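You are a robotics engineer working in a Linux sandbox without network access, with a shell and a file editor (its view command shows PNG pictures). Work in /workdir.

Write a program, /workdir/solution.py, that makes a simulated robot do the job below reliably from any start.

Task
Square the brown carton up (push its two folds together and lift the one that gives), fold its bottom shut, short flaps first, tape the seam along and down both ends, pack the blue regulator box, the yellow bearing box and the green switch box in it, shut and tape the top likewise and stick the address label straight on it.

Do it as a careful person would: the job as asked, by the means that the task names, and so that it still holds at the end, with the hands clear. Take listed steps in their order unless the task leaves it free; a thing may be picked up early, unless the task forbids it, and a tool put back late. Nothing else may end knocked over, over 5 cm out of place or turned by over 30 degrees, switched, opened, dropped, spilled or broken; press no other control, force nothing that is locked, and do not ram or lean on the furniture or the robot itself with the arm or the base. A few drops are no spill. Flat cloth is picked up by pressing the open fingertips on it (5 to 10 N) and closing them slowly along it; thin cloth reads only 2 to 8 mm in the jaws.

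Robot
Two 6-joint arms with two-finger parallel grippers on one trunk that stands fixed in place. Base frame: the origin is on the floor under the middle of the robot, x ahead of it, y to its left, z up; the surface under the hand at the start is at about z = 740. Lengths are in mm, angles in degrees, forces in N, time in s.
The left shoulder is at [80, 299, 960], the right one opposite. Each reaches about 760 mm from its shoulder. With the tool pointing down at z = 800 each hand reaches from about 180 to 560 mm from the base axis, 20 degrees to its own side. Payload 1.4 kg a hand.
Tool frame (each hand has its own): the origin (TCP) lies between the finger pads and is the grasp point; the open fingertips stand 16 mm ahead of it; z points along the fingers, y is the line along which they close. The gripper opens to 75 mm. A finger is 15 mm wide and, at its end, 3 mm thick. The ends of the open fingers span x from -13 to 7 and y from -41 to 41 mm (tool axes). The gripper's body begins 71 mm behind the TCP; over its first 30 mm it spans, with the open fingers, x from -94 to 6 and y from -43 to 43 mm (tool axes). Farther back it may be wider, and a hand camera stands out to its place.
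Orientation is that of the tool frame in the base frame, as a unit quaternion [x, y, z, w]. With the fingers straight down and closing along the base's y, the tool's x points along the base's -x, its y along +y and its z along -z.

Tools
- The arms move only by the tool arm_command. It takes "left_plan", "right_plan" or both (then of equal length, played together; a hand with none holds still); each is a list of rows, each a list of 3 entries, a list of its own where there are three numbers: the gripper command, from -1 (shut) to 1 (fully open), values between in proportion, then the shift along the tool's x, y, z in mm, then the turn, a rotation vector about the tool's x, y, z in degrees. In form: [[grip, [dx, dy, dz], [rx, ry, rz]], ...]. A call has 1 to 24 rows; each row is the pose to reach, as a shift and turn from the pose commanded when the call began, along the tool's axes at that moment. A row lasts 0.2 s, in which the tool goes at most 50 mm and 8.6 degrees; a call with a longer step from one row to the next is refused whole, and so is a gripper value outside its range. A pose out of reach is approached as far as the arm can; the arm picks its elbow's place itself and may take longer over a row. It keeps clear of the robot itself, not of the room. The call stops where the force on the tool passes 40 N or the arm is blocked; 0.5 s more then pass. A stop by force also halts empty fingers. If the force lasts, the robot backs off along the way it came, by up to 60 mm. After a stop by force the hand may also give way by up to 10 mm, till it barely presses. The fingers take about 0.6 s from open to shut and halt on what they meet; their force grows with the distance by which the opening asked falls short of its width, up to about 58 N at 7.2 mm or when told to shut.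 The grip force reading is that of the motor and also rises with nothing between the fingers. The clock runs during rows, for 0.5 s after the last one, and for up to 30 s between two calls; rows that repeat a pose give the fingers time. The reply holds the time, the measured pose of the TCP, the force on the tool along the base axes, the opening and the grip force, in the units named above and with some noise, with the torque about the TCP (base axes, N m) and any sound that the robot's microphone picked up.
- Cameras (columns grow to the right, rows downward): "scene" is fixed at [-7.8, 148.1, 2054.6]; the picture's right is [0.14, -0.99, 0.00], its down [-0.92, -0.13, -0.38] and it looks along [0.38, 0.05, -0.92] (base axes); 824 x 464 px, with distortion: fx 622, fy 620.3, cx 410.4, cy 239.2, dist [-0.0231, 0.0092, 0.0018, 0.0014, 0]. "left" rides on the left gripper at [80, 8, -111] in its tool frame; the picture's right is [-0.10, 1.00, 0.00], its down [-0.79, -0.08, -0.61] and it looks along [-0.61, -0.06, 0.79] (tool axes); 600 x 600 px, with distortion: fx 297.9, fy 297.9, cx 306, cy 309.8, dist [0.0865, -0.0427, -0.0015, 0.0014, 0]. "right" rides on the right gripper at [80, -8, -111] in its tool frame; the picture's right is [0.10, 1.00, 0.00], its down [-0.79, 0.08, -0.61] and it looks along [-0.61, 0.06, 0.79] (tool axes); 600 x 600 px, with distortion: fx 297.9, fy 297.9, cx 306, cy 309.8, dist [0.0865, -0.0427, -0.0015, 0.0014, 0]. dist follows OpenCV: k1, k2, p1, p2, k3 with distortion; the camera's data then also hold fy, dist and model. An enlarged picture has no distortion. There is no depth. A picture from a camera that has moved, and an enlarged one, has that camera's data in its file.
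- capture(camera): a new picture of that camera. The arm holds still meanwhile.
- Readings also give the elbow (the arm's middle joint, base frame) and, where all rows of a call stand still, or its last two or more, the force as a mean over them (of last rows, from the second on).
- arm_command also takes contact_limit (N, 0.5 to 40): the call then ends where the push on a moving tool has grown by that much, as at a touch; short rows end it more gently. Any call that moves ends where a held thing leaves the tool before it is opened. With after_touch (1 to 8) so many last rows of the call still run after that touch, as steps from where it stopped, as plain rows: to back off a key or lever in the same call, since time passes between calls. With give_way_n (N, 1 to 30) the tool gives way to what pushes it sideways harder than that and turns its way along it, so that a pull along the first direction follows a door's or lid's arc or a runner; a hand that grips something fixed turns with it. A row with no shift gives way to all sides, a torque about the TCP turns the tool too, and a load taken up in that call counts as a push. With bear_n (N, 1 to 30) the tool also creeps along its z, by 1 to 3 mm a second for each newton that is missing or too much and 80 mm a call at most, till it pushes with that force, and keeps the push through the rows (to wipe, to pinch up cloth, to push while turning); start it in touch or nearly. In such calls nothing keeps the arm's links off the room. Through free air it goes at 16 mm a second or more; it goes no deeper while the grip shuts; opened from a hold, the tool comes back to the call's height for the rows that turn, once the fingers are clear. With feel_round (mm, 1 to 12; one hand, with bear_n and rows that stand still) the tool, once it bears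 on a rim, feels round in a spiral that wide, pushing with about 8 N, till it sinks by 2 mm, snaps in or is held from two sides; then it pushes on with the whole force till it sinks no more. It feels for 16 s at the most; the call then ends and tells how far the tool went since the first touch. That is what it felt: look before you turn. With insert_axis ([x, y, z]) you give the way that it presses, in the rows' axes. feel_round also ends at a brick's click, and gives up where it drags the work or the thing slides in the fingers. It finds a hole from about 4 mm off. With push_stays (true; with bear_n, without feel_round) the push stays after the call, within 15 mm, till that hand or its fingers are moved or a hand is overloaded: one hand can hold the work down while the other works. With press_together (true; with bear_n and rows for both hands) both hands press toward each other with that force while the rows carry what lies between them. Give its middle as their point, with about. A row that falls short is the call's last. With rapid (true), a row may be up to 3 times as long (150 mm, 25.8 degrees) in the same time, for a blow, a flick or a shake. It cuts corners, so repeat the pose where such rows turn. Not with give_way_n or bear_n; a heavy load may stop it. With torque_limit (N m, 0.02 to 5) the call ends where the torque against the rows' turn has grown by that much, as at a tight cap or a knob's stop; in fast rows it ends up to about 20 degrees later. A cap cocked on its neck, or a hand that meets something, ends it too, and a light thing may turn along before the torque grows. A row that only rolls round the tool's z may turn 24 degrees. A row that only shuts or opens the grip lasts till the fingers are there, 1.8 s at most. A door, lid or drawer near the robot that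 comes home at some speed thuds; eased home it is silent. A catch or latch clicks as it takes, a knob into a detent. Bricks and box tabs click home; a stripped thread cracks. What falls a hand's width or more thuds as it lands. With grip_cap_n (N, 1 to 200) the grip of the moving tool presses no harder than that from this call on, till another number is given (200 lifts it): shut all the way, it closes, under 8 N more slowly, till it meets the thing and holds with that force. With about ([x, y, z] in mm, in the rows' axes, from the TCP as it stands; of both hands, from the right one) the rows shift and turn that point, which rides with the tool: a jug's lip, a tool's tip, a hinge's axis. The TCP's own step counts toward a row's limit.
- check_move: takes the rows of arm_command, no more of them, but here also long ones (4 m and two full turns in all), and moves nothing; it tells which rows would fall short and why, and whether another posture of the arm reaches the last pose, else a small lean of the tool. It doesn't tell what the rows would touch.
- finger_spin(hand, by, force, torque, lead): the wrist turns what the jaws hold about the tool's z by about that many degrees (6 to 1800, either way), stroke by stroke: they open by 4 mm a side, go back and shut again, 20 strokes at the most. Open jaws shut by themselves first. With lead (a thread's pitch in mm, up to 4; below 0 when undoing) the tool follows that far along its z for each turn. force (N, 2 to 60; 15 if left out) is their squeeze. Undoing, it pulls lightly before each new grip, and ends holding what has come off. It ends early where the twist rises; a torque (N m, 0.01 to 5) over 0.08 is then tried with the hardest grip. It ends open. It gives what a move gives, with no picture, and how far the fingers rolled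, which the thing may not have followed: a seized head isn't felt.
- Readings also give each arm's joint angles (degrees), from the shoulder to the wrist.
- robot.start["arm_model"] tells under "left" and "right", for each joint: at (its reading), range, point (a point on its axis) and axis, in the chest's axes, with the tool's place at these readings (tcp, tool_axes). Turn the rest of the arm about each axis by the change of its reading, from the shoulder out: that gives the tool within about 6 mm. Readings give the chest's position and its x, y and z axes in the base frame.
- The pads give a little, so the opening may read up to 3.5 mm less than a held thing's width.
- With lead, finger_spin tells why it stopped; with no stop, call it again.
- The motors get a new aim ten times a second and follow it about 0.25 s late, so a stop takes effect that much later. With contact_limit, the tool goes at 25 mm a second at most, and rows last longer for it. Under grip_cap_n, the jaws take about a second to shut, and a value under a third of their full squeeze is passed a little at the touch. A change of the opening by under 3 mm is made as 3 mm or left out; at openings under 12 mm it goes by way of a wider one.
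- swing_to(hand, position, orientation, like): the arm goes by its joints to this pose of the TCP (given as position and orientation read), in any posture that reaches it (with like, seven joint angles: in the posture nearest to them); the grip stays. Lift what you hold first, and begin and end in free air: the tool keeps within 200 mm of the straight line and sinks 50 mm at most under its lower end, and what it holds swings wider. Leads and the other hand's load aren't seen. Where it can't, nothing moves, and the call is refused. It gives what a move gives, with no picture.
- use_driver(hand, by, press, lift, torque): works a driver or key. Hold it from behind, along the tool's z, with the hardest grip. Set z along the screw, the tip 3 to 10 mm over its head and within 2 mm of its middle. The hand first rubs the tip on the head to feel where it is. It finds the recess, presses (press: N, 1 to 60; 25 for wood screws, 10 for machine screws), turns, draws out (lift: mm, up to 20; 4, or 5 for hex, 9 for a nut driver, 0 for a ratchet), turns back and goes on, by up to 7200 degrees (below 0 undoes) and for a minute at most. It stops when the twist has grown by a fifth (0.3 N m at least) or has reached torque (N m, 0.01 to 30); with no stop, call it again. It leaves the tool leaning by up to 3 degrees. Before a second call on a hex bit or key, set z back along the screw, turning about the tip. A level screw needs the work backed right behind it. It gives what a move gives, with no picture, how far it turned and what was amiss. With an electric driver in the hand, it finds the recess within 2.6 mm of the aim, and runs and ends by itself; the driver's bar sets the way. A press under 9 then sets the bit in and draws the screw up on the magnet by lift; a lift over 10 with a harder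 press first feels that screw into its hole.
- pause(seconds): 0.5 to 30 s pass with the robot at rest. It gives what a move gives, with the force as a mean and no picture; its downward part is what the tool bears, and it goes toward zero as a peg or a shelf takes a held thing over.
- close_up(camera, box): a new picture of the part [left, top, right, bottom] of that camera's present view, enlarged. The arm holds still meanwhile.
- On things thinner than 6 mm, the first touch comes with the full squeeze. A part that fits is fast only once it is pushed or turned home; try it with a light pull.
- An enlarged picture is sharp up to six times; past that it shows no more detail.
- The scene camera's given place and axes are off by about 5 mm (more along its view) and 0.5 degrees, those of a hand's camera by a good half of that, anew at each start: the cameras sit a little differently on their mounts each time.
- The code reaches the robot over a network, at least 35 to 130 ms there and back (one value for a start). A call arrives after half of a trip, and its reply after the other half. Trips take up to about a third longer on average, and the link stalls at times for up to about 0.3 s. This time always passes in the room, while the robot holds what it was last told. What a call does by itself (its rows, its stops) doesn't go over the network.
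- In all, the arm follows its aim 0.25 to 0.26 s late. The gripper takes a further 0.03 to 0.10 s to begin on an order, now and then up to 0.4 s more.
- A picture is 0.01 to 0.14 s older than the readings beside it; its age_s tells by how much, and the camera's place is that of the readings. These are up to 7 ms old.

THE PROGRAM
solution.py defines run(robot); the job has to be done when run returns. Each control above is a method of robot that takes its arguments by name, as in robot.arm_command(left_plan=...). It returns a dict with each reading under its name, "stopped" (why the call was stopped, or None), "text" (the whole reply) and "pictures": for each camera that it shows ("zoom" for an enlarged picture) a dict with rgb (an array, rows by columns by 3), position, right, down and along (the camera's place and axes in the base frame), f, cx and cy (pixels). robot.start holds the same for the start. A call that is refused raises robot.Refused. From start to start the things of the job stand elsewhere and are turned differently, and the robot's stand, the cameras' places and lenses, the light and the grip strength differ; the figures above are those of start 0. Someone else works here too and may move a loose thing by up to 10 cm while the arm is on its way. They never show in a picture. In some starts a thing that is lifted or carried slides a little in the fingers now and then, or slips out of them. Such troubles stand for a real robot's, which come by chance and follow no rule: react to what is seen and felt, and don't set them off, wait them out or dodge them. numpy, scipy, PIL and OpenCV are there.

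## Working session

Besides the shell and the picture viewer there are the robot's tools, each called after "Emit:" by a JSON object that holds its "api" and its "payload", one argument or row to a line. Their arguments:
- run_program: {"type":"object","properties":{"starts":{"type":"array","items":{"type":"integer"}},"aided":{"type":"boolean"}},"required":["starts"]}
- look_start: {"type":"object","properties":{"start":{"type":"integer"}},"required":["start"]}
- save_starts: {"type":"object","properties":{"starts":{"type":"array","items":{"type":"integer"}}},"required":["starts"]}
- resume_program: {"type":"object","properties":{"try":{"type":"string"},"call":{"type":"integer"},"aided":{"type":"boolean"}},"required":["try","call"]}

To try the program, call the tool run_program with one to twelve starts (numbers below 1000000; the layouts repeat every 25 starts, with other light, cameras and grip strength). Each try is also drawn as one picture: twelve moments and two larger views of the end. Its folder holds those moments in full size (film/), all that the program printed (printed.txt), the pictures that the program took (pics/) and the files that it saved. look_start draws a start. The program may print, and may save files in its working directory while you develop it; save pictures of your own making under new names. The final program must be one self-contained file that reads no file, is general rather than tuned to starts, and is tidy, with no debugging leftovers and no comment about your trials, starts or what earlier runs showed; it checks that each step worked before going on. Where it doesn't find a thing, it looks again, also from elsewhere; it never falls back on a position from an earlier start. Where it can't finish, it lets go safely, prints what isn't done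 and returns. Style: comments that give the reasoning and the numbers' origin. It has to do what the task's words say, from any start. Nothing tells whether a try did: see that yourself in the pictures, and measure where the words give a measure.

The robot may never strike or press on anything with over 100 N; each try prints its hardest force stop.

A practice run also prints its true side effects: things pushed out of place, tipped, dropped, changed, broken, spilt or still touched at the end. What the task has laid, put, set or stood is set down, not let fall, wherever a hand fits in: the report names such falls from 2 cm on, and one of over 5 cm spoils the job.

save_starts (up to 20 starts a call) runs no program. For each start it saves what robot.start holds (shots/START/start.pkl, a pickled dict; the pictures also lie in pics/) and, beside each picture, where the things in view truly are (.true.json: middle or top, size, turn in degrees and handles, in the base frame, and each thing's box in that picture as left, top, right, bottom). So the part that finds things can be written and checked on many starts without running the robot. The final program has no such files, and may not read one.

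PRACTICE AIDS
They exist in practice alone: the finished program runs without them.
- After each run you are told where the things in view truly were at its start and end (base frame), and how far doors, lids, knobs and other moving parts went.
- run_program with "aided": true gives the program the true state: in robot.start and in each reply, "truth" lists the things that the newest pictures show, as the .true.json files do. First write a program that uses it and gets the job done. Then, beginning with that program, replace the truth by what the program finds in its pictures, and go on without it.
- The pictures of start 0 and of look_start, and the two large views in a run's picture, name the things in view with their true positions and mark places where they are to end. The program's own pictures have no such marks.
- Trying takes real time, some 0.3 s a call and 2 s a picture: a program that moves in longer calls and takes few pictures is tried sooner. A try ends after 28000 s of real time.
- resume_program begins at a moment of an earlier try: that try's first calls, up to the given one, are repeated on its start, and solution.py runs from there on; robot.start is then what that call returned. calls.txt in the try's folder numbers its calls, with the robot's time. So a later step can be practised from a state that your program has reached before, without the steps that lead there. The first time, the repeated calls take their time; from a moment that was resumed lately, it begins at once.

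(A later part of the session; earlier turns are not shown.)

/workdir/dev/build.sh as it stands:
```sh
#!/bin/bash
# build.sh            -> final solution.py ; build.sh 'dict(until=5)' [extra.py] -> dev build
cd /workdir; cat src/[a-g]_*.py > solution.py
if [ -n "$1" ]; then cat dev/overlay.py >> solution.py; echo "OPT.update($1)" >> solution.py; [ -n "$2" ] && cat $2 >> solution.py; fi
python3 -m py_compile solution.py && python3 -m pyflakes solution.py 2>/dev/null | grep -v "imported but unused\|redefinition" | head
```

```bash
cd /workdir && cat src/e_job.py src/g_run.py && cat dev/overlay.py
```

```text
# ---------------------------------------------------------------------------- looking, and starting over

class Unfinished(Exception):
    """A step has failed too often for the job to go on."""


class Job:
    """What is known about the things, with the means to look at them and to repeat a step."""

    def __init__(self, robot):
        self.arms = Arms(robot, Calibration())
        self.scene = View("scene", robot.start["pictures"]["scene"], self.arms)
        self.carton, self.gun, self.label = FlatCarton(), Gun(), Label()
        self.gun_home, self.edge = None, None
        self.boxes = [Box("blue regulator box", (75, 55, 40)), Box("yellow bearing box", (52, 52, 30)),
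                      Box("green switch box", (70, 40, 34))]
        self.held = both(lambda side: None)  # a thing, and the tool's pose in that thing's frame
        self.expected = []  # what the carton may have become since the last look
        self.seen, self.seen_after = [], None  # the last pictures; the move before the last look

    def do(self, step, *arguments):
        """Call a step till it returns True. It does so only when it sees its aim reached."""
        for _ in range(7):
            try:
                if step(self, *arguments):
                    return
            except Setback as setback:
                print(f"{step.__name__}: {setback}")
                self.recover()
        raise Unfinished(step.__name__)

    def on_table(self, x, y, room):
        """This x, or the greater one at which a place is `room` inside the table's near edge."""
        return x + max(room - at(inverse(self.edge), (x, y, TABLE))[0], 0) / self.edge[0, 0]

    def picture(self, camera):
        return View(camera, self.arms.call("capture", camera=camera)["pictures"][camera], self.arms)

    def views(self, thing, radius=100):
        """Pictures from each camera that faces the thing's surroundings; the far one enlarges."""
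        T, half = thing.block()
        pixels = self.scene.project(at(T, cuboid(0, 2 * (half + (radius, radius, 0))).reshape(-1, 3)))
        size = self.scene.rgb.shape[1::-1]
        box = np.clip([np.fmin.reduce(pixels), np.fmax.reduce(pixels)], 0, size)
        views = []
        if (box[1] - box[0]).min() > 40:
            reply = self.arms.call("close_up", camera="scene", box=box.astype(int).ravel().tolist())
            views.append(View("scene", reply["pictures"]["zoom"], self.arms))
        for side in SIDES:
            hand = self.arms.where(side)
            ray = at(inverse(hand), T[:3, 3]) - HAND_CAMERA
            # Under a load the wrist bends by degrees that the readings do not show.
            free = not self.held[side] and gap(hand, self.arms.goal(side))[0] < 25
            if free and unit(ray) @ SIGHT > cosd(40) and norm(ray) < 750:
                views.append(self.picture(side))
        for view in views if thing.name != "carton" else ():
            view.hide_behind(*self.arms.blocks["carton"], T[2, 3] + half[2] + 10)
        self.seen = views
        return views

    def sight(self, *things, radius=130, turn=40):
        """Which of these is seen with the hands where they are, now with its values; or None."""
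        views = self.views(things[0], radius)
        if not views:
            return None
        support, values, thing = locate(things, views, radius, turn)
        if support < thing.enough:
            return None
        thing.values = values
        self.arms.blocks[thing.name] = thing.block()
        return thing

    def find(self, *things, radius=130, turn=40):
        """Like `sight`, but if need be a free hand goes to look: there, nearer, farther and aside."""
        centre = things[0].block()[0][:3, 3]
        free = [side for side in SIDES if not self.held[side]]
        side = max(free, key=lambda side: SIGN[side] * centre[1])
        thing = self.sight(*things, radius=radius, turn=turn)
        for shift, swing in ((0, 0), (-120, 0), (120, 0), (0, 40), (0, -40)):
            if thing is None:
                self.arms.travel(**{side: viewpoint(side, centre + shift * X, swing)})
                thing = self.sight(*things, radius=radius + 60, turn=turn)
        if thing is None:
            raise Setback(f"the {things[0].name} is not to be seen")
        return thing

    def expect(self, *cartons):
        """Say what an action will make of the carton. The next look tells whether it did."""
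        self.expected = list(cartons)
        self.arms.blocks["expected"] = cartons[0].block()

    def look(self):
        """The carton, as seen with the hands out of the way."""
        self.arms.rest()
        if self.seen_after != self.arms.moves:
            self.carton = self.find(*self.expected, self.carton)
            self.expected, self.seen_after = [], self.arms.moves
            self.arms.blocks.pop("expected", None)
        return self.carton

    def confirm(self, thing):
        """A glance just before the touch, since a thing may be moved while the arm is on its way."""
        before = thing.values
        if self.sight(thing) and norm(thing.values[:2] - before[:2]) > 15:
            raise Setback(f"the {thing.name} has been moved")
        thing.values = before

    def take(self, side, thing, grasp):
        self.held[side] = thing, grasp
        self.arms.carried[side] = moved_balls(inverse(grasp), thing.balls)
        self.arms.blocks.pop(thing.name, None)

    def let_go(self, side, opening):
        """Open the jaws; what they held is taken to lie where the hand has brought it."""
        thing, grasp = self.held[side]
        T = self.arms.where(side) @ inverse(grasp)
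        thing.values = np.array([*T[:2, 3], yaw_of(T)])
        self.held[side], self.arms.carried[side] = None, np.zeros((0, 4))
        self.arms.blocks[thing.name] = thing.block()
        self.arms.fingers(side, opening)

    def back_off(self, side):
        """Take one hand out of whatever it touches, along its fingers and then upward."""
        arms = self.arms
        if self.held[side] and arms.opening(side) < self.held[side][0].width / 2:
            print(f"the {self.held[side][0].name} has slipped out of the fingers")
            self.let_go(side, 45)
        if not self.held[side] and 1 < arms.opening(side) < 20:
            arms.fingers(side, 25)
        T = arms.where(side)
        if max(gap(T, REST[side])) > 30:
            T = T if self.held[side] else T @ pose((0, 0, -30))
            arms.move(speed=80, **{side: [T, leaned(side, raised(T, 70))]})

    def recover(self):
        """Get the hands clear and empty after a setback, as far as that can be done."""
        for action, side in itertools.product((Job.back_off, put_away), SIDES):
            for _ in range(2):
                try:
                    action(self, side)
                    break
                except Setback as setback:
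                    print(f"while getting the {side} hand free: {setback}")


# ---------------------------------------------------------------------------- the job

# Any nearer, the hand on the near flap would meet the trunk. Folding draws it 25 mm toward the edge.
FOLDING_PLACE = (440, -30, 10, 125)


def plan(job):
    """The parts of the job in their order, each with its steps and their arguments."""
    blue, yellow, green = job.boxes
    shut = [(place, *FOLDING_PLACE), (fold_long_flap, "near"), (fold_long_flap, "far")]
    return {
        "square the carton up": [(find_carton,), (calibrate,), (find_tools,), (move_gun, GUN_PARK),
                                 (drag_flat,), (calibrate,), (open_up,), (square_up,)],
        "fold its bottom shut": [(stand_up,), (fold_short_flaps,), *shut],
        "tape its bottom": [(tape,)],
        # The short flaps have to swing in between the boxes' ends, so all stand in the middle,
        # the yellow one on the blue. The bottom's two layers are 6 mm thick.
        "pack the boxes": [(place, 440, -10, 0), (tumble,), (pack, blue, -32, 7),
                           (pack, yellow, -35, 46), (pack, green, 35, 5)],
        "fold its top shut": [(fold_short_flaps,), *shut],
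        "tape its top": [(tape,)],
        "stick the label on": [(place, *LABELLING_PLACE), (peel_label,), (stick_label,)],
        "put the tape gun back": [(return_gun,)],
    }


def return_gun(job):
    return job.gun_home is None or move_gun(job, job.gun_home)


def run(robot):
    job = Job(robot)
    parts = plan(job)
    try:
        for part in list(parts):
            for step in parts[part]:
                job.do(*step)
            del parts[part]
        job.arms.rest()
    except (Unfinished, Setback) as reason:
        print(f"Stopped at {reason}. Not done: {', '.join(parts) or 'nothing'}.")
        job.recover()


# ======================================================================= DEV OVERLAY
import pickle, glob, os, re, time, traceback, builtins
np.set_printoptions(precision=1, suppress=True, linewidth=200)
class D: n=0; log=None; T={}; cur=set(); index=0; job=None; marks={}; depth=0; t=0; stop=None; start=None
def P(*a): builtins.print(*a, file=D.log)
def print(*a):
    builtins.print(*a)
    if D.log: P('  ##', *a)
def freeze(o):
    if type(o).__name__ in ('Job','Arms','Calibration','View','Box','Gun','Label','FlatCarton','Carton'):
        if id(o) in freeze.seen: return ('ref', id(o))
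        freeze.seen.add(id(o))
        d={k:v for k,v in o.__dict__.items() if k not in ('robot','maps')}
        if 'rgb' in d: d['rgb']=cv2.imencode('.png',d['rgb'],[cv2.IMWRITE_PNG_COMPRESSION,1])[1].tobytes()
        if 'reading' in d: d['reading']={k:v for k,v in d['reading'].items() if k!='pictures'}
        return ('obj', id(o), type(o).__name__, {k:freeze(v) for k,v in d.items()})
    if isinstance(o,dict): return ('dict',{k:freeze(v) for k,v in o.items()})
    if isinstance(o,(list,tuple)): return (type(o).__name__,[freeze(v) for v in o])
    return ('raw',o)
def thaw(f,seen):
    if f[0]=='ref': return seen[f[1]]
    if f[0]=='obj':
        o=seen[f[1]]=object.__new__(globals()[f[2]]); o.__dict__.update({k:thaw(v,seen) for k,v in f[3].items()})
        if f[2]=='Calibration' and len(o.values)==30:
            c=Calibration(); c.made=bool(o.values.any()); c.values=np.r_[o.values,0,0,0]; c.certainty[:30,:30]=o.certainty; c.grey=o.grey; o.__dict__=c.__dict__
        if f[2]=='View': o.__dict__.setdefault('hidden',o.__dict__.get('behind_arms')); o.maps={}; o.rgb=cv2.imdecode(np.frombuffer(o.rgb,np.uint8),1)
        return o
    if f[0]=='dict': return {k:thaw(v,seen) for k,v in f[1].items()}
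    if f[0] in('list','tuple'): return getattr(builtins,f[0])(thaw(v,seen) for v in f[1])
    return f[1]
def dump(o,fn): freeze.seen=set(); pickle.dump(freeze(o),open(fn,'wb'))
def load(fn): return thaw(pickle.load(open(fn,'rb')),{})
def draw(view,model,values,col=(0,0,255),im=None):
    im=view.rgb[...,::-1].copy() if im is None else im
    f=model.faces(values); a,b,sh=edge_points(f,5); on,_=outline(f,a,b,sh,view.place()[:3,3],view.focal[0]); c=f.reshape(-1,3)
    if on.any():
      for p in view.project((c[a]*(1-sh)+c[b]*sh)[on]):
        if np.isfinite(p).all(): cv2.circle(im,tuple(np.round(p*4).astype(int)),5,col,-1,cv2.LINE_AA,2)
    return im
def strip(ims,h=400): return np.hstack([cv2.resize(i,(int(i.shape[1]*h/i.shape[0]),h),interpolation=cv2.INTER_AREA) for i in ims])
def carton_truth():
    c={k.replace('brown carton ',''):v for k,v in D.T.items() if k in D.cur and 'carton' in k}; out=''
    if 'brown carton' in c and 'back wall' in c:
        a,b=np.array(c['brown carton']['centre']),np.array(c['back wall']['centre']); out+=f"mid{(a+b)/2} "
    elif 'left wall' in c and 'right wall' in c:
        a,b=np.array(c['left wall']['centre']),np.array(c['right wall']['centre']); out+=f"mid{(a+b)/2} "
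    if 'brown carton' in c: t=c['brown carton']; out+=f"front{t['centre']} tilt{t['tilt']} yaw{t['yaw']:.0f} "
    if 'inside' in c: t=c['inside']; out+=f"in{t['top']} {(t['yaw']+180)%180-90:.0f} "
    return out+' '.join(f"{''.join(w[0] for w in k.split())}={t['now']:.0f}" for k,t in sorted(c.items(),key=lambda kt:kt[0].split()[::-1]) if 'now' in t and (abs(t['now'])>1.5))
def truth_of(name):
    if name=='carton': return carton_truth()
    k={'label':'address label','tape gun':'red tape gun'}.get(name,name); t=D.T.get(k)
    return f"{t['centre']} yaw{t['yaw']:.0f} tilt{t['tilt']}{'' if k in D.cur else ' (old)'}" if t else ''
_call=Arms.call
def call(self,name,**kw):
    try: r=_call(self,name,**kw)
    except Setback: D.n+=1; raise
    D.n+=1; D.t=r.get('t',D.t)
    if name in('arm_command','swing_to'): D.cur=set()
    for t in r.get('truth') or []: D.T[t['name']]=t; name in('capture','close_up') and D.cur.add(t['name'])
    extra=[l for l in r['text'].split('\n') if l.strip() and not re.match(r'(left|right)_|t:|chest|stops so far|(left|right) joints allow',l)]
    if extra and name in('arm_command','swing_to'): P('     !!',D.n,' / '.join(extra)[:300])
    return r
Arms.call=call
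_play=Arms.play
def play(self,rows,**kw):
    import sys
    f=sys._getframe(1)
    while f.f_code.co_name in('move','travel','settle','fingers','rest','lift'): f=f.f_back
    try: _play(self,rows,**kw)
    finally:
        P(f'    {D.n} {f.f_code.co_name}:{f.f_lineno}',' | '.join(f"{k[0]} tip{at(self.where(k),FINGERTIP).round()} e{(self.read(k)[:3,3]-rows[k][-1][:3,3]).round()} r{turn_of(self.read(k)[:3,:3]@rows[k][-1][:3,:3].T).round()} F{np.round(self.reading[k+'_ft_force'])} o{self.opening(k)}" for k in rows).replace('. ',' ').replace('.]',']'))
        if D.job and isinstance((D.job.held['right'] or [0])[0],Gun) and f.f_code.co_name=='run_gun': P('         roller',f.f_locals['roller']()); (abs(f.f_locals['roller']()[2]+20)<5 and f.f_locals['roller']()[1]<-100 and 'height' not in f.f_locals or abs(f.f_locals['roller']()[1]-100)<12) and spy_gun(self,f.f_locals['S'])
Arms.play=play
def spy_gun(arms,S):
    keep=arms.reading; r=arms.call('capture',camera='scene'); arms.reading=keep; T={t['name']:t for t in r.get('truth') or []}
    if 'red tape gun' in T and ('brown carton inside' in D.T):
        g,c=T['red tape gun'],T.get('brown carton inside') or D.T['brown carton inside']; K=spot(*c['top'][:2],(c['yaw']+180)%180-90,S[2,3])
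        P('         roller GUN true',at(inverse(K),np.array(g['centre'])),'yaw',round(g['yaw']-90-yaw_of(K)),'read',at(inverse(S),(arms.where("right") @ inverse(TAPING_GRASP))[:3,3]),'' if 'brown carton inside' in T else 'old')
_command=Arms.command
def command(self,side,T):
    m=margin(side,T)
    if m<-1: P('     margin',side,round(m),T[:3,3],joints_for(side,T))
    return _command(self,side,T)
Arms.command=command
_locate=locate
def locate(models,views,radius,turn):
    t=time.process_time()
    dump(dict(models=list(models),views=views,radius=radius,turn=turn,truth={k:D.T[k] for k in D.cur}),f'v{D.n:04d}.pkl')
    s,v,m=_locate(models,views,radius,turn)
    P(f'  see {D.n} {type(m).__name__}{"(lying)" if getattr(m,"lying",0) else ""}#{list(models).index(m)} {"".join(w.camera[0] for w in views)} s={s:.2f} {v} ({time.process_time()-t:.1f}s) TRUE {truth_of(m.name)}')
    cv2.imwrite(f'v{D.n:04d}.jpg',strip([draw(w,m,v) for w in views]))
    return s,v,m
_fit=fit
def fit(model,guess,views,*a,**k):
    if k.get('calibrate'): dump(dict(model=model,views=views),f'cal{D.n:04d}.pkl')
    s,v=_fit(model,guess,views,*a,**k)
    if k.get('calibrate'):
        c=views[0].calibration.values; P(f'  calibrated s={s:.2f} {v}',c[:6],c[6:18],c[18:30],c[30:]*100)
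    return s,v
_table_edge=table_edge
def table_edge(v):
    r=_table_edge(v); P('  edge',r[:2,3],yaw_of(r)); return r
_tape_seen=tape_seen
def tape_seen(job):
    r=_tape_seen(job); P('  tape',r); return r
_colour_on=colour_on
def colour_on(*a):
    r=_colour_on(*a); P('    colour',a[1],round(float(r),2))
    if a[1]=='board': im=a[0][0].rgb[...,::-1].copy(); [cv2.circle(im,tuple(p.astype(int)),2,(0,0,255),-1) for p in a[0][0].project(a[2]) if np.isfinite(p).all()]; cv2.imwrite(f'in{D.n:04d}.jpg',im)
    return r
def mark(job,name):
    job.arms.call('pause',seconds=.5); r=job.arms.reading
    dump(dict(job=job,index=D.index,n=D.n,T=D.T),f'mark{D.n:04d}.pkl')
    D.marks[D.n]=(r['t'],np.r_[r['left_position'],r['right_position']]); pickle.dump(D.marks,open('marks.pkl','wb'))
    P(f'STEP {D.n} t={r["t"]:.0f} [{D.index}] {name}')
class Stop(Exception): pass
def do(self,step,*arguments):
    for k in range(7):
        if D.last!=(self.arms.moves,D.index) : mark(self,f"{step.__name__} {[a for a in arguments if isinstance(a,(int,float,str))] or ''} #{k}"); D.last=(self.arms.moves,D.index)
        try:
            if step(self,*arguments): return
        except Setback as setback:
            print(f"{step.__name__}: {setback}")
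            if OPT.get('strict'): raise Stop
            self.recover()
    raise Unfinished(step.__name__)
Job.do=do; D.last=None
OPT={}
def run(robot):
    D.log=open('log.txt','w',buffering=1); D.start=int(re.search(r'start(\d+)',os.getcwd()).group(1)) if re.search(r'start(\d+)',os.getcwd()) else -1
    if robot.start['t']==0: job=Job(robot); first=0
    else:
        r=robot.start; key=np.r_[r['left_position'],r['right_position']]
        c=[(f,n) for f in sorted(glob.glob('/workdir/runs/*/marks.pkl')) for n,(t,p) in pickle.load(open(f,'rb')).items() if abs(t-r['t'])<.3 and norm(p-key)<2]
        f,n=c[-1]; st=load(f.replace('marks.pkl',f'mark{n:04d}.pkl')); job=st['job']; job.arms.robot=robot; job.arms.reading=r; first=st['index']; D.n=st['n']; D.T=st['T']; P('resumed',f,n)
        first=OPT.get('first',first)
    D.job=job; steps=[s for part in plan(job).values() for s in part]
    try:
        for D.index in range(first,len(steps)):
            if D.index>=OPT.get('until',99): mark(job,'END'); return
            job.do(*steps[D.index])
        job.arms.rest(); P('ALL DONE',D.t); job.views(job.carton)
    except Stop: P('STOPPED'); job.views(job.carton); cv2.imwrite('stop.jpg',strip([w.rgb[...,::-1] for w in job.seen]))
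    except (Unfinished,Setback) as e: print('UNFINISHED',e); job.recover()
    except Exception: P(traceback.format_exc()); raise
```

```bash
cd /workdir && sed -n 1,380p src/f_steps.py
```

```text
# ---------------------------------------------------------------------------- getting ready
# A step looks first and returns True if its aim is reached. Otherwise it acts, and `Job.do`
# calls it again.

# Camera place, point looked at and roll for the left hand, mirrored for the right one. Of the
# poses in reach, these leave the least doubt about the fingertips: about 1.3 mm.
CALIBRATION_POSES = (((370, 220, 940), (460, 70), 0), ((290, 320, 990), (520, -130), -120),
                     ((460, 90, 1020), (500, 140), -20), ((450, 380, 940), (550, 20), 40),
                     ((430, 180, 1080), (420, 170), 0), ((340, 300, 910), (550, -50), -20))


def find_carton(job):
    job.arms.rest()
    return job.find(job.carton, radius=450, turn=70)


def calibrate(job):
    """Fit cameras and joint offsets to the flat carton's outline, seen from many postures."""
    def posture(side, eye, target, roll):
        mirror = np.array([1, SIGN[side], 1])
        return looking(eye * mirror, (*target, TABLE) * mirror, roll * SIGN[side])

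    arms, carton = job.arms, job.look()
    before = job.seen
    views = []
    for left, right in zip(CALIBRATION_POSES, CALIBRATION_POSES[::-1]):
        arms.travel(left=posture("left", *left), right=posture("right", *right),
                    jaws=both(lambda side: 75))
        views += [job.picture(side) for side in SIDES]
    place = carton.frame
    if gap(place, job.look().frame)[0] > 8:
        raise Setback("the carton was moved meanwhile")
    support, values = fit(carton, carton.values, before + views, calibrate=True)
    if support < carton.enough:
        raise Setback("the pictures of the carton disagree")
    carton.values = values
    if job.edge is None:
        for view in views:
            view.hide_behind(*carton.block(), TABLE)
        job.edge = table_edge(views)
    return True


def find_tools(job):
    job.find(job.label, radius=560, turn=60)
    job.gun_home = job.find(job.gun, radius=620, turn=180).frame
    return True


# ---------------------------------------------------------------------------- handling the tape gun

def gun_grasp(x, z, backward=False, lean=0):
    return pose((x, -17, z), rot(Y, -lean) @ axes(-Z, X if backward else -X))


# The right wrist can hold the gun upright over the seam only with the backward grasp, and reaches
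# that grasp only when the nose points to the right. So the gun waits that way, beside the work.
PLAIN_GRASP = gun_grasp(-66, -3)
TAPING_GRASP = gun_grasp(-34, -5, backward=True, lean=9)
GUN_PARK = spot(430, -470, -90, Gun().height)


def holding_gun(job, G, *loads):
    """The command that holds the gun at G against its weight and other loads."""
    weight = at(G, Gun.MASS_CENTRE), -Gun.WEIGHT * Z
    return bearing("right", G @ job.held["right"][1], weight, *loads)


def grip(job, side, thing, grasp, opening, force, height):
    """Take a thing that lies on the table, with a last look at it from just above."""
    arms = job.arms
    planned = thing.frame
    arms.travel(jaws={side: opening}, **{side: leaned(side, raised(planned @ grasp, height))})
    job.sight(thing)
    if (np.array(gap(planned, thing.frame)) > (20, 10)).any():
        raise Setback(f"the {thing.name} has been moved")
    arms.move(**{side: leaned(side, raised(thing.frame @ grasp, height - 10))})
    arms.settle(side, thing.frame @ grasp, speed=70)
    if abs(arms.fingers(side, 0, force) - thing.width) > 7:
        arms.fingers(side, opening)
        raise Setback(f"the jaws did not get the {thing.name}")
    job.take(side, thing, grasp)


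def take_gun(job, grasp):
    grip(job, "right", job.gun, grasp, 50, 200, 70)
    job.arms.move(right=holding_gun(job, raised(job.gun.frame, 45)), speed=100)


def put_gun(job, G):
    arms, grasp = job.arms, job.held["right"][1]
    arms.travel(right=holding_gun(job, raised(G, 45)))
    arms.move(right=[holding_gun(job, raised(G, 15)), holding_gun(job, G), G @ grasp], speed=60)
    job.let_go("right", 50)
    arms.move(right=leaned("right", raised(G @ grasp, 70)))


def move_gun(job, G):
    distance, angle = gap(job.find(job.gun, turn=180).frame, G)
    if distance < 25 and angle < 10:
        return True
    take_gun(job, PLAIN_GRASP)
    put_gun(job, G)


def put_away(job, side):
    """Set down what a hand still holds after a setback. The label would stick, so it stays."""
    thing, grasp = job.held[side] or (None, None)
    if isinstance(thing, Gun):
        put_gun(job, GUN_PARK)
    elif isinstance(thing, Box):
        put_box_down(job)


# ---------------------------------------------------------------------------- squaring the carton up

SHUT = both(lambda side: 0)


def drag_flat(job):
    """Draw the flat carton to where both hands reach it and nothing is in their way."""
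    arms, carton = job.arms, job.look()
    # 154 is the carton's half depth and a finger's width; the left hand needs 130 mm beside it.
    goal = spot(min(job.on_table(445, 0, 85), job.label.values[0] - Label.LENGTH / 2 - 154), 50)
    start = carton.frame
    distance, angle = gap(start, goal)
    if distance < 20 and angle < 5:
        return True
    if abs(start[1, 3] - goal[1, 3]) > 40:
        # Sideways first, so as not to shove the boxes that stand beyond it.
        goal[0, 3] = min(goal[0, 3], start[0, 3])
    # The soft arms and the fingers' creep leave it a fifth of the way behind, 25 mm at most.
    way = goal[:3, 3] - start[:3, 3]
    beyond = pose(unit(way) * min(25, 10 + norm(way) / 5)) @ goal

    def on_top(side, F, height, force=0):
        place = at(F, (-25, 35 if side == "left" else -170, 12 + height))
        T = with_point(place, F[:3, :3] @ rot(X, -15 * SIGN[side]) @ DOWN)
        return pressing(side, leaned(side, T), -force * Z)

    arms.travel(jaws=SHUT, **both(lambda side: on_top(side, start, 70)))
    job.confirm(carton)
    job.expect(FlatCarton((*goal[:2, 3], 0)))
    arms.move(speed=50, **both(lambda side: [on_top(side, start, 0), on_top(side, start, 0, 5)]))
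    arms.move(speed=60, turn=15, **both(lambda side: [
        on_top(side, blend(start, beyond, t), 0, 5) for t in (0.25, 0.5, 0.75, 1)]))
    arms.move(**both(lambda side: on_top(side, beyond, 70)))


def stop_finger(F, lean=45, aside=0, height=0):
    """The left hand's shut fingers on the table, as a stop just beside the left fold."""
    return F @ with_point((0, 127 + aside, height), rot(X, -lean) @ DOWN)


FORWARD = rot(Y, -20) @ DOWN  # the right hand has to reach out to come to the carton's middle


def open_up(job):
    """Push the two folds together and lift the right one, till the flat carton springs open."""
    arms, carton = job.arms, job.look()
    if isinstance(carton, Carton) and carton.values[3] > 20:
        return True
    F = carton.frame

    def stop(push, lean=45):
        # The table's friction takes the rest of the push.
        return pressing("left", stop_finger(F, lean), F[:3, :3] @ (0, -0.7 * push, -6))

    def finger(inward, height, lean=0):
        return F @ with_point((0, inward - 290, height + 2), rot(X, lean) @ FORWARD)

    def pushing(inward, height, push, lean=0, sunk=0):
        toward_stop = F[:3, :3] @ unit((0, LONG + WIDE - inward, -height))
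        return pressing("right", finger(inward + 2, height - sunk, lean), push * toward_stop, (-3, 0, 10))

    def lift(height, push):
        inward = (LONG + WIDE) * (1 - unit((LONG + WIDE, height))[0])
        arms.move(left=stop(push), right=pushing(inward, height, push, -5), speed=50)
        return norm(at(arms.where("left"), FINGERTIP) - at(arms.where("right"), FINGERTIP))

    def arc(corner, push):
        # The finger slides down the wall as that comes upright, so that it keeps to the corner.
        share = ramp(corner, 30, 80)
        return pushing(WIDE * (1 - cosd(corner)), WIDE * sind(corner), push, 8 - 16 * share, 14 * share)

    arms.travel(left=stop_finger(F, height=70), right=finger(-22, 70), jaws=SHUT)
    job.confirm(carton)
    job.expect(*[Carton([*carton.values[:3], corner, 0, 0, 0, 0], lying=True) for corner in (40, 20)])
    arms.move(left=stop_finger(F, height=18), right=finger(-22, 18))
    arms.move(left=stop_finger(F, height=-16), right=finger(-22, -6), speed=30)
    arms.move(right=[finger(-22, -2), finger(12, -2)], speed=30)
    lift(40, 5)
    for push in (24, 32):
        span = lift(40, 10)
        # So near its dead centre it takes about 20 N, and more if the finger meets the lower
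        # layer first. Hence the fold is lifted only just off the table till it gives.
        lift(40, push)
        lift(80, 20)
        if lift(110, 10) < span - 12:  # open by 40 degrees, the folds are 24 mm nearer
            break
    else:
        lift(3, 3)
        raise Setback("the folds did not give")
    arms.move(left=stop(4, 50), right=[arc(corner, 5) for corner in (55, 70, 85, 95, 105)], speed=60)
    arms.move(right=[arc(corner, 0) for corner in (90, 75, 60, 45, 35)] + [finger(-5, 150)], speed=80)
    arms.move(left=[stop_finger(F, 50, 15, 10), stop_finger(F, 40, 60, 130)])


def astride(F, corner, dip, half=30):
    """The right hand's open jaws astride the right fold, pointing `dip` below level."""
    fold = np.array([-LONG / 2 - WIDE * cosd(corner), 2 + WIDE * sind(corner)])
    across, wall = np.array([sind(dip), cosd(dip)]), -np.array([sind(corner), cosd(corner)])
    # One fingertip lies on the upper wall, the other on the right wall once that is steep enough.
    normal = wall if corner > dip else -across
    middle = np.linalg.solve([(0, 1), normal], [fold[1] + 3 - half * across[1],
                                                3 + normal @ (fold + half * across)])
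    return F @ with_point((0, *middle), rot(X, 90 - dip) @ FORWARD)


def square_up(job):
    """The walls spring back by 44 degrees from where they are held, so hold them at 135."""
    arms, carton = job.arms, job.look()
    F, start = carton.frame, carton.values[3]
    if start > 83:
        return True

    def hand(corner, share=1):
        # Inward as long as the wall is low, downward past upright: that way the carton stays put.
        force = (0, np.interp(corner, (0, 30, 60, 90, 130), (4, 4, 5, 3, 0)),
                 -np.interp(corner, (0, 30, 60, 90, 120, 150), (0, 1, 3, 6, 4, 3)))
        T = astride(F, corner, np.interp(corner, (90, 150), (64, 77)))
        return pressing("right", T, share * F[:3, :3] @ force)

    arms.travel(left=stop_finger(F, 50, 3, 70), right=pose((0, -20, 35)) @ hand(start, 0),
                jaws={"left": 0, "right": 60})
    job.confirm(carton)
    job.expect(*[Carton([*carton.values[:3], corner, 0, 0, 0, 0], lying=True) for corner in (90, 70)])
    arms.move(left=stop_finger(F, 50, 3, 18))
    arms.move(left=stop_finger(F, 50, 3, -16), speed=30)
    arms.move(right=[pose((0, -15, 0)) @ hand(start, 0), hand(start, 0)]
              + [hand(corner) for corner in np.linspace(start + 5, 95, 6)], speed=50)
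    arms.move(left=[stop_finger(F, 50, 25, 10), stop_finger(F, 30, 130, 130)])
    # The creases give with a time constant of 3 s. The last 6 degrees only press on the stop.
    arms.move(right=[hand(corner) for corner in (110, 125, 135, 141)], speed=40, wait=11)
    away = pose((0, -40, 60)) @ hand(85, 0)
    try:
        arms.move(right=[hand(corner, 0) for corner in (135, 120, 105, 90)] + [away], speed=60)
    except Setback:  # the robot takes the fold's leaving the open jaws for a slip
        arms.move(right=away, speed=60)


def stand_up(job):
    """Lift the lying tube by the upper bottom flap, draw it near and roll it onto its far end."""
    arms, carton = job.arms, job.look()
    if not carton.lying:
        return True
    x, y, yaw = job.on_table(435, 10, 110), 10, 15  # where both hands reach the short flaps
    half = 51 + FLAP
    lying_edge = at(carton.frame, (half, 0, 0))
    standing_edge = at(spot(x, y, yaw), (-HALF_WIDTH, 0, 0))

    def tube(way, height, tilt):
        """The tube's middle with its lower far edge so far on its way, and tilted about it."""
        edge = lying_edge + (standing_edge - lying_edge) * way + height * Z
        heading = carton.values[2] + (yaw - carton.values[2]) * way ** 2
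        return with_point(edge, rot(Z, heading) @ rot(Y, tilt), (half, 0, -HALF_WIDTH))

    def pinch(K, bend):
        """The left hand on the flap, which is bent up so that the wrist stays in its range."""
        flap = K[:3, :3] @ rot(Y, bend) @ -X
        return pose(at(K, (-51, 35, 86.5)) + 60 * flap, axes(-flap, K[:3, 1]))

    def rim(K, R, depth, low):
        """The open jaws round the flap's edge."""
        return pose(at(K, (-half, 35, 86.5)) + R @ (0, low, depth), R)

    first = raised(rim(tube(0, 0, 0), pinch(tube(0, 0, 0), 25)[:3, :3], 15, 0), 8)
    arms.travel(left=pose((-35, 0, 15)) @ first, jaws={"left": 75})
    job.confirm(carton)
    job.expect(Carton([x, y + 20, yaw, 85, 0, 0, 0, 0]))
    arms.move(left=first, speed=60)
    arms.move(left=pinch(tube(0, 0, 5), 20), jaws={"left": 0}, speed=50, wait=0.8)
    if not 0.8 < arms.opening("left") < 7:
        raise Setback("the jaws did not get the flap")
    # Hanging from the flap it slopes by 50 degrees; set on its edge, it goes over at 57.
    arms.move(left=[pinch(tube(*stage), bend) for stage, bend in (
        ((0.1, 0, 20), 18), ((0.35, 5, 35), 15), ((0.6, 12, 45), 10), ((1, 12, 50), 8))], speed=80)
    arms.move(left=[pinch(tube(1, -5, 50), 8), pinch(tube(1, -5, 62), -2)], speed=40)
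    # It rolls on inside the open jaws; a flap that was bent inward would block the short ones.
    R = pinch(tube(1, 0, 60), 0)[:3, :3]
    arms.move(left=rim(tube(1, 0, 63), R, 25, 0), jaws={"left": 37.5}, wait=0.4)
    arms.move(left=[rim(tube(1, 0, tilt), R, 25, -15) for tilt in (70, 80, 90)], speed=50)
    last = rim(tube(1, 0, 90), R, 25, 0)
    arms.move(left=last, jaws={"left": 75}, wait=0.4)
    arms.move(left=[leaned("left", last @ pose((0, 0, -back))) for back in (30, 60)])


# ---------------------------------------------------------------------------- sliding and turning it

def clamp(side, K, half, gap=0, force=0, bear=0, pitch=None, lean=25):
    """A hand's shut fingertips on one of two opposite walls, on the y axis of K."""
    s = SIGN[side]
    if pitch is None:  # the hand on the far side has to reach out more
        pitch = np.interp(-s * yaw_of(K), (-50, 0, 50), (-8, -30, -50))
    point = (-3, -3 * s, 16)
    T = K @ with_point((0, s * (half + gap), 0), rot(Y, pitch) @ rot(X, -s * lean) @ DOWN, point)
    return pressing(side, T, -s * force * K[:3, 1] + bear * Z, point)


def place(job, x, y, yaw, room=100):
    """Slide the standing carton between two fingertips; a wide turn takes several holds.

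    Its middle stays `room` inside the table's edge. A flap that it stands on would drop over that.
    """
    arms, carton = job.arms, job.look()
    x = job.on_table(x, y, room)
    turn = yaw - carton.values[2]
    if norm(carton.values[:2] - (x, y)) < 15 and abs(turn) < 6:
        return True
    # The line between the fingertips can lie within 55 degrees of the base's y.
    holds = [(np.clip(axis + turn, -55, 55) - axis, axis, half)
             for quarter, half in ((0, HALF_LENGTH), (90, HALF_WIDTH))
             for axis in [wrap(carton.values[2] + quarter, 180)] if abs(axis) < 62]
    turn, axis, half = min(holds, key=lambda hold: abs(turn - hold[0]))
    # Tape is slippery, so the end walls are taken beside its lane.
    offset = pose((-35 if half == HALF_LENGTH else 0, 0, 0))
    start = spot(*carton.values[:2], axis, carton.height - 30)
    end = spot(x, y, axis + turn, carton.height - 30)
    force = 5 if carton.other_end else 3.5  # packed, it is heavier

    def hand(side, K, gap=0, force=0, height=0):
        return clamp(side, raised(K @ offset, height), half, gap, force)

    arms.travel(jaws=SHUT, **both(lambda side: hand(side, start, 30, height=75)))
    job.confirm(carton)
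    job.expect(carton.but((x, y, carton.values[2] + turn)))
    arms.move(**both(lambda side: hand(side, start, 20)))
    arms.move(speed=50, **both(lambda side: [hand(side, start), hand(side, start, 0, force)]))
    arms.move(speed=100, turn=30, **both(lambda side: [
        hand(side, blend(start, end, t), 0, force) for t in np.linspace(0, 1, 10)[1:]]))
    arms.move(speed=80, **both(lambda side: hand(side, end, 20)))
    arms.move(**both(lambda side: hand(side, end, 30, height=75)))


def tumble(job):
    """Turn the carton a quarter over, by letting it swing between two fingertips off its middle."""
    arms, carton = job.arms, job.look()
    if carton.other_end and not carton.lying:
        return True
    x, y = carton.tube(carton.values)[:2, 3]
    yaw = carton.values[2]
    if carton.lying:
        # Held at the open end, it comes upright. The rows are x, height and the hands' pitch.
        way = ((-57, 100, -45), (-57, 135, -22), (-57, 165, 0), (-30, 145, 0), (0, 125, 0), (0, 107, -8))
        after = Carton([x, y, yaw, 90, 0, 0, 0, 0], other_end=90)
    else:
        # Held near the robot, it comes to lie with the open end that way.
        way = ((-45, 135, -48), (-45, 180, -25), (-45, 208, -12), (-20, 180, -12), (20, 160, -12),
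               (20, 135, -12))
        after = Carton([x + 25, y, yaw, 90, 0, 0, 0, 0], lying=True, other_end=90)

    def hand(side, row, gap=0, force=0, bear=0, height=0):
        K = spot(x, y, yaw) @ pose((row[0], 0, row[1] + height))
        return clamp(side, K, HALF_LENGTH, gap, force, bear, row[2], 40)

    arms.travel(jaws=SHUT, **both(lambda side: hand(side, way[0], 30, height=100)))
    job.confirm(carton)
    job.expect(after)
    arms.move(**both(lambda side: hand(side, way[0], 15)))
    # 10 N on each wall carry its 1.2 N surely, and still let it turn.
    arms.move(speed=50, **both(lambda side: [hand(side, way[0], 0, force) for force in (0, 3, 10)]))
    arms.move(speed=60, wait=0.6, **both(lambda side: [hand(side, row, 0, 10, 1) for row in way[1:3]]))
    arms.move(speed=60, **both(lambda side: [
        hand(side, row, 0, 10, bear) for row, bear in zip(way[3:], (0.8, 0.5, 0))]))
    arms.move(speed=80, **both(lambda side: hand(side, way[-1], 25)))
    arms.move(**both(lambda side: hand(side, way[-1], 40, height=100)))
```

```bash
cd /workdir && sed -n 381,720p src/f_steps.py
```

```text
# ---------------------------------------------------------------------------- folding the flaps

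def edge_force(inward, angle, stiffness):
    """The force on a flap's edge that holds it at this angle.

    A crease (N m per radian) yields past 11 degrees, to 0.36 of its stiffness. The untaped
    carton shears under any level push, so the force is as nearly downward as 7.5 N allow.
    """
    bend = max(angle, 6)
    across = stiffness * np.radians(min(bend, 11 + 0.36 * (bend - 11))) / FLAP * 1000
    along = min(across * cosd(angle) / sind(max(angle, 1)), np.sqrt(max(7.5 ** 2 - across ** 2, 0)))
    return (across * (cosd(angle) * inward - sind(angle) * Z)
            - max(along, 0) * (sind(angle) * inward + cosd(angle) * Z))


def on_edge(side, carton, flap, angle, share=1, height=0, yaw=0, lane=0):
    """A hand with the straight side of its shut fingers across a flap's edge."""
    crease, inward = carton.crease(flap)
    outward = sind(angle) * Z - cosd(angle) * inward
    edge = crease + FLAP * (sind(angle) * inward + cosd(angle) * Z) + 1.5 * min(1, angle / 45) * outward
    if flap == "far":  # it can only be drawn toward the hand
        heading, slant = -inward, np.interp(angle, (0, 40, 90), (68, 62, 52))
    else:
        heading, slant = inward, np.interp(angle, (0, 45, 90, 112, 135, 150), (78, 72, 60, 50, 34, 22))
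    R = rot(Z, yaw) @ axes(sind(slant) * heading - cosd(slant) * Z, -Z)
    point = np.subtract(FINGER_BACK, (0, 0, np.interp(angle, (0, 90), (20, 14))))
    T = with_point(edge + height * Z + lane * carton.frame[:3, 0], R, point)
    force = edge_force(inward, angle, 1.15 if flap in ("near", "far") else 0.72)
    return pressing(side, T, share * force, point)


def fold_short_flaps(job):
    """Fold both at once, so that their pushes cancel, and as far in as they go."""
    arms, carton = job.arms, job.look()
    if min(carton.angle("left"), carton.angle("right")) > 70:
        return True

    def hand(side, angle, share=1, height=0):
        yaw = SIGN[side] * np.interp(angle, (30, 90), (20, 6))
        # Over the packed boxes the fingers have room only beyond the middle.
        return on_edge(side, carton, side, angle, share, height, yaw, 20 if carton.other_end else 0)

    arms.travel(jaws=SHUT, **both(lambda side: hand(side, 0, 0, 40)))
    job.confirm(carton)
    job.expect(carton.but(left=88, right=88))
    arms.move(speed=30, **both(lambda side: [hand(side, 0, 0, -5), hand(side, 0)]))
    # Held for 7 s at their stop, they spring back just to level and let the long flaps pass.
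    angles = (10, 20, 30, 45, 60, 75, 90, 105, 120, 130, 138)
    arms.move(speed=50, wait=7, **both(lambda side: [hand(side, angle) for angle in angles]))
    arms.move(speed=100, **both(lambda side: [hand(side, angle, 0, 3) for angle in (138, 120, 100, 80)]
                                + [hand(side, 60, 0, 70)]))


def fold_long_flap(job, flap):
    """Fold it shut once. It springs back half way, low enough for one hand to shut both."""
    arms, carton = job.arms, job.look()
    start = carton.angle(flap)
    if start > 38:
        return True
    side, yaw = ("right", 15) if flap == "near" else ("left", -30)

    def hand(angle, share=1, height=0):
        return {side: on_edge(side, carton, flap, angle, share, height, yaw)}

    def way(angles, *manner):
        return {side: [hand(angle, *manner)[side] for angle in angles]}

    start = max(start, 0)
    arms.travel(jaws={side: 0}, **hand(start, 0, 45))
    job.confirm(carton)
    job.expect(carton.but(**{flap: 48}), carton.but(**{flap: 25}))
    arms.move(**hand(start, 0, 15))
    arms.move(speed=40, **hand(start, 0, -5))
    angles = [start] + [angle for angle in (5, 10, 15, 20, 30, 40, 50, 60, 70, 80, 90) if angle > start]
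    arms.move(speed=50, wait=4, **way(angles))
    arms.move(**way((80, 60, 40), 0, 10))
    arms.move(**hand(30, 0, 50))


# ---------------------------------------------------------------------------- taping

TAPING_PLACE = (425, -50, 17)  # here the gun reaches from the right end wall to the far edge


def holder(S, height, force=0, across=0):
    """The left hand, its jaws across the seam. It also leans against the gun, which would tip the carton."""
    point = (-5, 0, 16)
    R = S[:3, :3] @ rot(X, -np.interp(height, (0, 90), (20, 32))) @ axes(-Z, Y)
    return pressing("left", with_point(at(S, (across, 60, height)), R, point),
                    -force * (Z + S[:3, 1] / 7), point)


def hold_shut(job, carton):
    """Press both long flaps down with the left hand, one finger on each, beside the tape's lane."""
    arms, S = job.arms, carton.frame
    between_edges = FLAP * (sind(carton.angle("near")) - sind(carton.angle("far"))) / 2
    arms.travel(left=holder(S, 95), jaws={"left": 75})
    job.confirm(carton)
    stages = [(45, 0, 75), (30, 4, 72), (20, 10, 66), (8, 18, 60)]  # height, force and opening
    if carton.taped:
        stages = [(-4, 0, 56), (0, 8, 56)]
    arms.settle("left", holder(S, stages[0][0] + 25, 0, between_edges))
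    # The creases need 12 N; the rest keeps the carton from sliding under the gun.
    for height, force, opening in stages + [(0, 27, 56)]:
        arms.move(left=holder(S, height, force, between_edges * height / 45), jaws={"left": opening},
                  speed=60)
    if at(inverse(S) @ arms.where("left"), FINGERTIP)[2] > 12:
        raise Setback("the long flaps do not go down")


def run_gun(job, S):
    """Roll tape up the right end wall and along the seam, and cut it at the far edge."""
    arms = job.arms
    seam = S[:3, 1]
    wall = -HALF_LENGTH - 12  # the roller's middle when it touches the wall

    def roller_at(along, height, lean, push=0, down=0):
        """The gun nose down, its handle `lean` ahead; the roller pushes along the seam and down."""
        place = at(S, (across, along, height))
        G = with_point(place, axes(np.cross(Z, seam), -sind(lean) * seam - cosd(lean) * Z), Gun.ROLLER)
        return holding_gun(job, G, (place, down * Z - push * seam))

    def roller():
        return at(inverse(S) @ arms.where("right") @ inverse(TAPING_GRASP), Gun.ROLLER)

    across = 5  # the gun's weight bends the wrist, which brings the roller so much nearer
    arms.travel(right=roller_at(wall - 40, 20, -12))
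    # The tape takes hold only within 15 mm of the seam; it is then heard to rip off the roll.
    for across in (5, 17, -7):
        arms.move(right=[roller_at(wall - 25, height, -12) for height in (-15, -65)], speed=80)
        arms.move(right=[roller_at(wall, -65, -12), roller_at(wall, -65, -12, 5)], speed=30)
        wall = roller()[1]
        arms.move(right=[roller_at(wall, height, -12, 6.5) for height in (-65, -15)], speed=40)
        if arms.heard("rip"):
            break
    # At the top edge the push would fling the roller off the carton, so it creeps up and eases.
    for height in range(-8, 35, 6):
        arms.move(right=roller_at(wall, height, -12, np.interp(height, (-8, 10), (5, 2))), speed=30)
        if roller()[2] > 5:
            break
    arms.move(right=[roller_at(-112, 13, -8, 1, 1), roller_at(-105, 11, -5, 0, 6),
                     roller_at(-40, 11, 5, 0, 6)], speed=40)
    if roller()[1] < -70:
        raise Setback("the gun did not get over the edge")
    # By now the tape holds the flaps, and the left hand is in the way.
    arms.move(left=[holder(S, 0), pose(20 * seam) @ holder(S, 50)], speed=60)
    arms.rest("left")
    arms.move(right=roller_at(105, 11, 5, 0, 6), speed=60)
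    # As the roller drops over the edge, the blade behind it comes down on the tape.
    arms.move(right=[roller_at(140, 11, 5, 0, 3)] + [roller_at(142, -12, 5, 0, down) for down in (2, 6)],
              speed=40)
    arms.move(right=[roller_at(145, 40, 5), roller_at(0, 70, 0)], speed=80)


def colour_on(views, colour, points, normal):
    """The share of a flat patch that shows a colour, in the picture that shows most of it."""
    shares = [0]
    for view in views:
        seen = sample(view.map(colour), view.project(points))[:, 0]
        if unit(view.place()[:3, 3] - points.mean(0)) @ normal > 0.3 and np.isfinite(seen).mean() > 0.5:
            shares.append(np.nanmean(seen))
    return max(shares)


def tape_seen(job):
    """Whether tape lies down the right end wall, along the seam and down the left end wall."""
    S = job.carton.frame
    seam = [(0, along, 0) for along in range(-115, 116, 10)]
    right, left = [[(x, s * HALF_LENGTH, -depth) for x in (-6, 6) for depth in range(6, 37, 6)]
                   for s in (-1, 1)]
    return [colour_on(job.seen, "tape", at(S, points), normal) > 0.7
            for points, normal in ((right, -S[:3, 1]), (seam, Z), (left, S[:3, 1]))]


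def tape(job):
    """The gun lays tape well only up a wall, so each end gets a stroke, with a half turn between."""
    if job.look().taped:
        if not tape_seen(job)[0]:
            job.do(place, *TAPING_PLACE)  # where the cameras see both ends
        right, seam, left = tape_seen(job)
        if right and seam and left:
            return True
        if right:
            job.carton.values[2] += 180  # it looks the same both ways round
    job.do(place, *TAPING_PLACE)
    job.do(move_gun, GUN_PARK)
    carton = job.look()
    hold_shut(job, carton)
    shut = Carton([*carton.values[:4], 90, 90, 90, 90], other_end=carton.other_end, taped=True)
    job.expect(shut)
    job.sight(shut)
    take_gun(job, TAPING_GRASP)
    run_gun(job, shut.frame)
    put_gun(job, GUN_PARK)


# ---------------------------------------------------------------------------- packing

def box_grasp(box):
    """The most upright grasp of a box that the left arm reaches, and its tilt; or None."""
    height = box.size[2] / 2
    turns = range(0, 360, 90 if box.size[0] == box.size[1] else 180)
    choices = itertools.product(range(-55, 56, 5), range(-15, 16, 5), (0, 8, -8), turns)
    for tilt, crook, skew, turn in sorted(choices, key=lambda c: np.abs(c[:3]) @ (0.1, 0.25, 0.2)):
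        # The fingertips stay 4 mm above the table; the box aligns itself between the jaws.
        grasp = pose((0, 0, max(height - 14, 20 - height) + 0.4 * abs(crook)),
                     rot(Z, turn + skew) @ rot(X, crook) @ DOWN @ rot(Y, tilt))
        if min(margin("left", raised(box.frame @ grasp, up)) for up in (0, 50)) > 5:
            return grasp, tilt
    return None, None


def draw_nearer(job, box):
    """Hook the fingers over the far upper edge of a box that is out of reach and pull it in."""
    arms, B = job.arms, box.frame
    outward = unit((B[:3, 3] - arm_base("left")) * (1, 1, 0))
    reach = (box.size[:2] / 2 / (np.abs(outward @ B[:3, :2]) + 1e-6)).min()
    point = (7, 0, 2)
    T = with_point(at(B, (0, 0, box.size[2] / 2)) + (reach + 8) * outward,
                   axes(sind(50) * outward - cosd(50) * Z, -outward), point)
    pulled = pose(-115 * outward) @ T
    arms.travel(left=pose(45 * Z - 15 * outward) @ T, jaws={"left": 25})
    job.confirm(box)
    arms.move(left=[raised(T, 10), T, pressing("left", T, -2 * Z, point)], speed=50)
    arms.move(left=pressing("left", pulled, -2 * Z - 2 * outward, point), speed=60)
    box.values[:2] -= 100 * outward[:2]
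    arms.move(left=[pose(8 * outward + 10 * Z) @ pulled, raised(pulled, 60)])


def put_box_down(job):
    """Set the held box down where it can be taken from straight above, well clear of the rest."""
    arms = job.arms
    box, grasp = job.held["left"]
    places = [spot(job.on_table(x, y, 55), y, yaw, box.height) for x in range(370, 481, 20)
              for y in range(300, 461, 20) for yaw in (0, 90, 180, 270)]
    places = [B for B in places if (B @ grasp)[1, 1] > 0.9 and margin("left", B @ grasp) > 3]
    B = max(places, key=lambda B: min(
        [norm(np.maximum(np.abs(at(inverse(T), B[:3, 3])) - half, 0)) for T, half in arms.blocks.values()]
        + [110]) - 0.1 * B[0, 3])
    arms.travel(left=leaned("left", raised(B @ grasp, 50)))
    arms.move(left=B @ grasp, speed=60)
    job.let_go("left", 75)
    arms.move(left=leaned("left", raised(B @ grasp, 60)))


def pack(job, box, lane, floor):
    """Set a box into the carton, `lane` beyond its middle and `floor` above the table."""
    arms = job.arms
    # Within 390 mm of the left shoulder, or the hand would not reach over the rim.
    x = job.on_table(395, 100, 60)
    job.do(place, x, min(100 + 1.8 * (x - 395), 170), 0, 60)
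    grasp, tilt = box_grasp(job.find(box, radius=300, turn=90))
    if grasp is None:
        return draw_nearer(job, box)
    # 20 N hold it surely and do not dent it.
    grip(job, "left", box, grasp, 75, 20, 50)
    arms.move(left=raised(box.frame @ grasp, 50))
    if tilt:  # a tilted hand would not fit into the carton
        return put_box_down(job)
    # The hand is 86 mm wide, so it leans toward the carton's middle.
    crook = -8 * np.sign(lane)
    T = spot(*job.carton.values[:3]) @ pose((lane, 0, floor + box.size[2] / 2 + grasp[2, 3] + 2),
                                             rot(Y, crook) @ axes(-Z, Y))
    above = [leaned("left", pose((*T[:2, 3], TABLE + up), T[:3, :3])) for up in (232, 140)]
    arms.travel(left=above[0])
    job.confirm(job.carton)
    arms.move(left=[above[1], raised(T, 15)], speed=120)
    arms.move(left=T, speed=40)
    job.let_go("left", arms.opening("left") + 7)
    arms.move(left=[T @ pose((0, 0, -35)), *above[::-1]], speed=120)
    # Glare may take all colour from its top, but without the box the board would show there.
    top = at(raised(box.frame, floor), face_points(box.local[:1]))
    return colour_on([job.picture("left")], "board", top, Z) < 0.4


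# ---------------------------------------------------------------------------- the label

LABELLING_PLACE = (405, 230, 0, 75)  # leaves the right arm room to lie low behind the label


def at_label(L, along, height):
    """The right hand with its jaws above and below the label's plane, so far from its near end.

    It points 25 degrees down, which keeps its camera above the carton's top.
    """
    return L @ pose((along - Label.LENGTH / 2, 0, height), rot(Y, 25) @ axes(X, Y))


def peel_label(job):
    """Pinch the end that stands out of the feeder and draw the label straight off."""
    arms, label = job.arms, job.label
    if job.held["right"]:
        arms.rest("right")
        if fit(label, label.values, job.views(label))[0] < label.enough:
            return True
        job.held["right"], arms.carried["right"] = None, np.zeros((0, 4))
    L = job.find(label).frame
    arms.travel(right=at_label(L, -63, 60), jaws={"right": 36})
    job.confirm(label)
    arms.settle("right", at_label(L, -40, 5))
    arms.settle("right", at_label(L, 0, 5), speed=50)
    arms.fingers("right", 0, 200)
    job.take("right", label, at_label(pose(), 0, 0))
    arms.move(right=[at_label(L, -back, height)
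                     for back, height in ((33, 10), (73, 20), (113, 35), (133, 100))], speed=40)
    arms.blocks["feeder"] = label.block()


def stick_label(job):
    """Lay the label along the middle of the near long flap and press it on with the left hand."""
    arms, S = job.arms, job.look().frame
    L = S @ pose((-FLAP / 2, 0, 0), rot(Z, 90))

    def thumb(along, height, force=0):
        R = S[:3, :3] @ rot(X, -25) @ axes(-Z, Y)
        return pressing("left", with_point(at(L, (along, 0, height)), R), -force * Z)

    if not job.held["right"]:
        label = job.find(Label((*L[:2, 3], yaw_of(L)), L[2, 3]), radius=60)
        if abs(wrap(label.values[2] - yaw_of(L), 180)) > 8:
            raise Unfinished("the label, which is on but askew")
        return True
    # It droops by 20 degrees, and is drawn 15 mm toward the hand as it is laid down.
    arms.travel(right=at_label(L, 37, 110))
    job.confirm(job.carton)
    arms.settle("right", at_label(L, 37, 85), speed=50)
    arms.move(right=[at_label(L, *stage) for stage in ((26, 50), (18, 28), (15, 10))], speed=30)
    arms.travel(left=thumb(35, 60), jaws={"left": 45})
    arms.move(left=[thumb(35, 10), thumb(35, 0), thumb(35, 0, 8)], speed=50)
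    job.held["right"], arms.carried["right"] = None, np.zeros((0, 4))
    arms.fingers("right", 12)
    arms.move(right=[at_label(L, -15, 16), at_label(L, -40, 40)], speed=30)
    arms.move(right=at_label(L, -170, 100))
    arms.move(left=[thumb(35, 0), thumb(35, 25)] + [
        thumb(along, height, force) for along in (0, -40)
        for height, force in ((25, 0), (0, 0), (0, 8), (0, 0), (25, 0))], speed=50)
    arms.move(left=thumb(-40, 80))
```

```bash
cd /workdir && dev/build.sh 'dict()' && tail -3 solution.py
```

```text
    except (Unfinished,Setback) as e: print('UNFINISHED',e); job.recover()
    except Exception: P(traceback.format_exc()); raise
OPT.update(dict())
```

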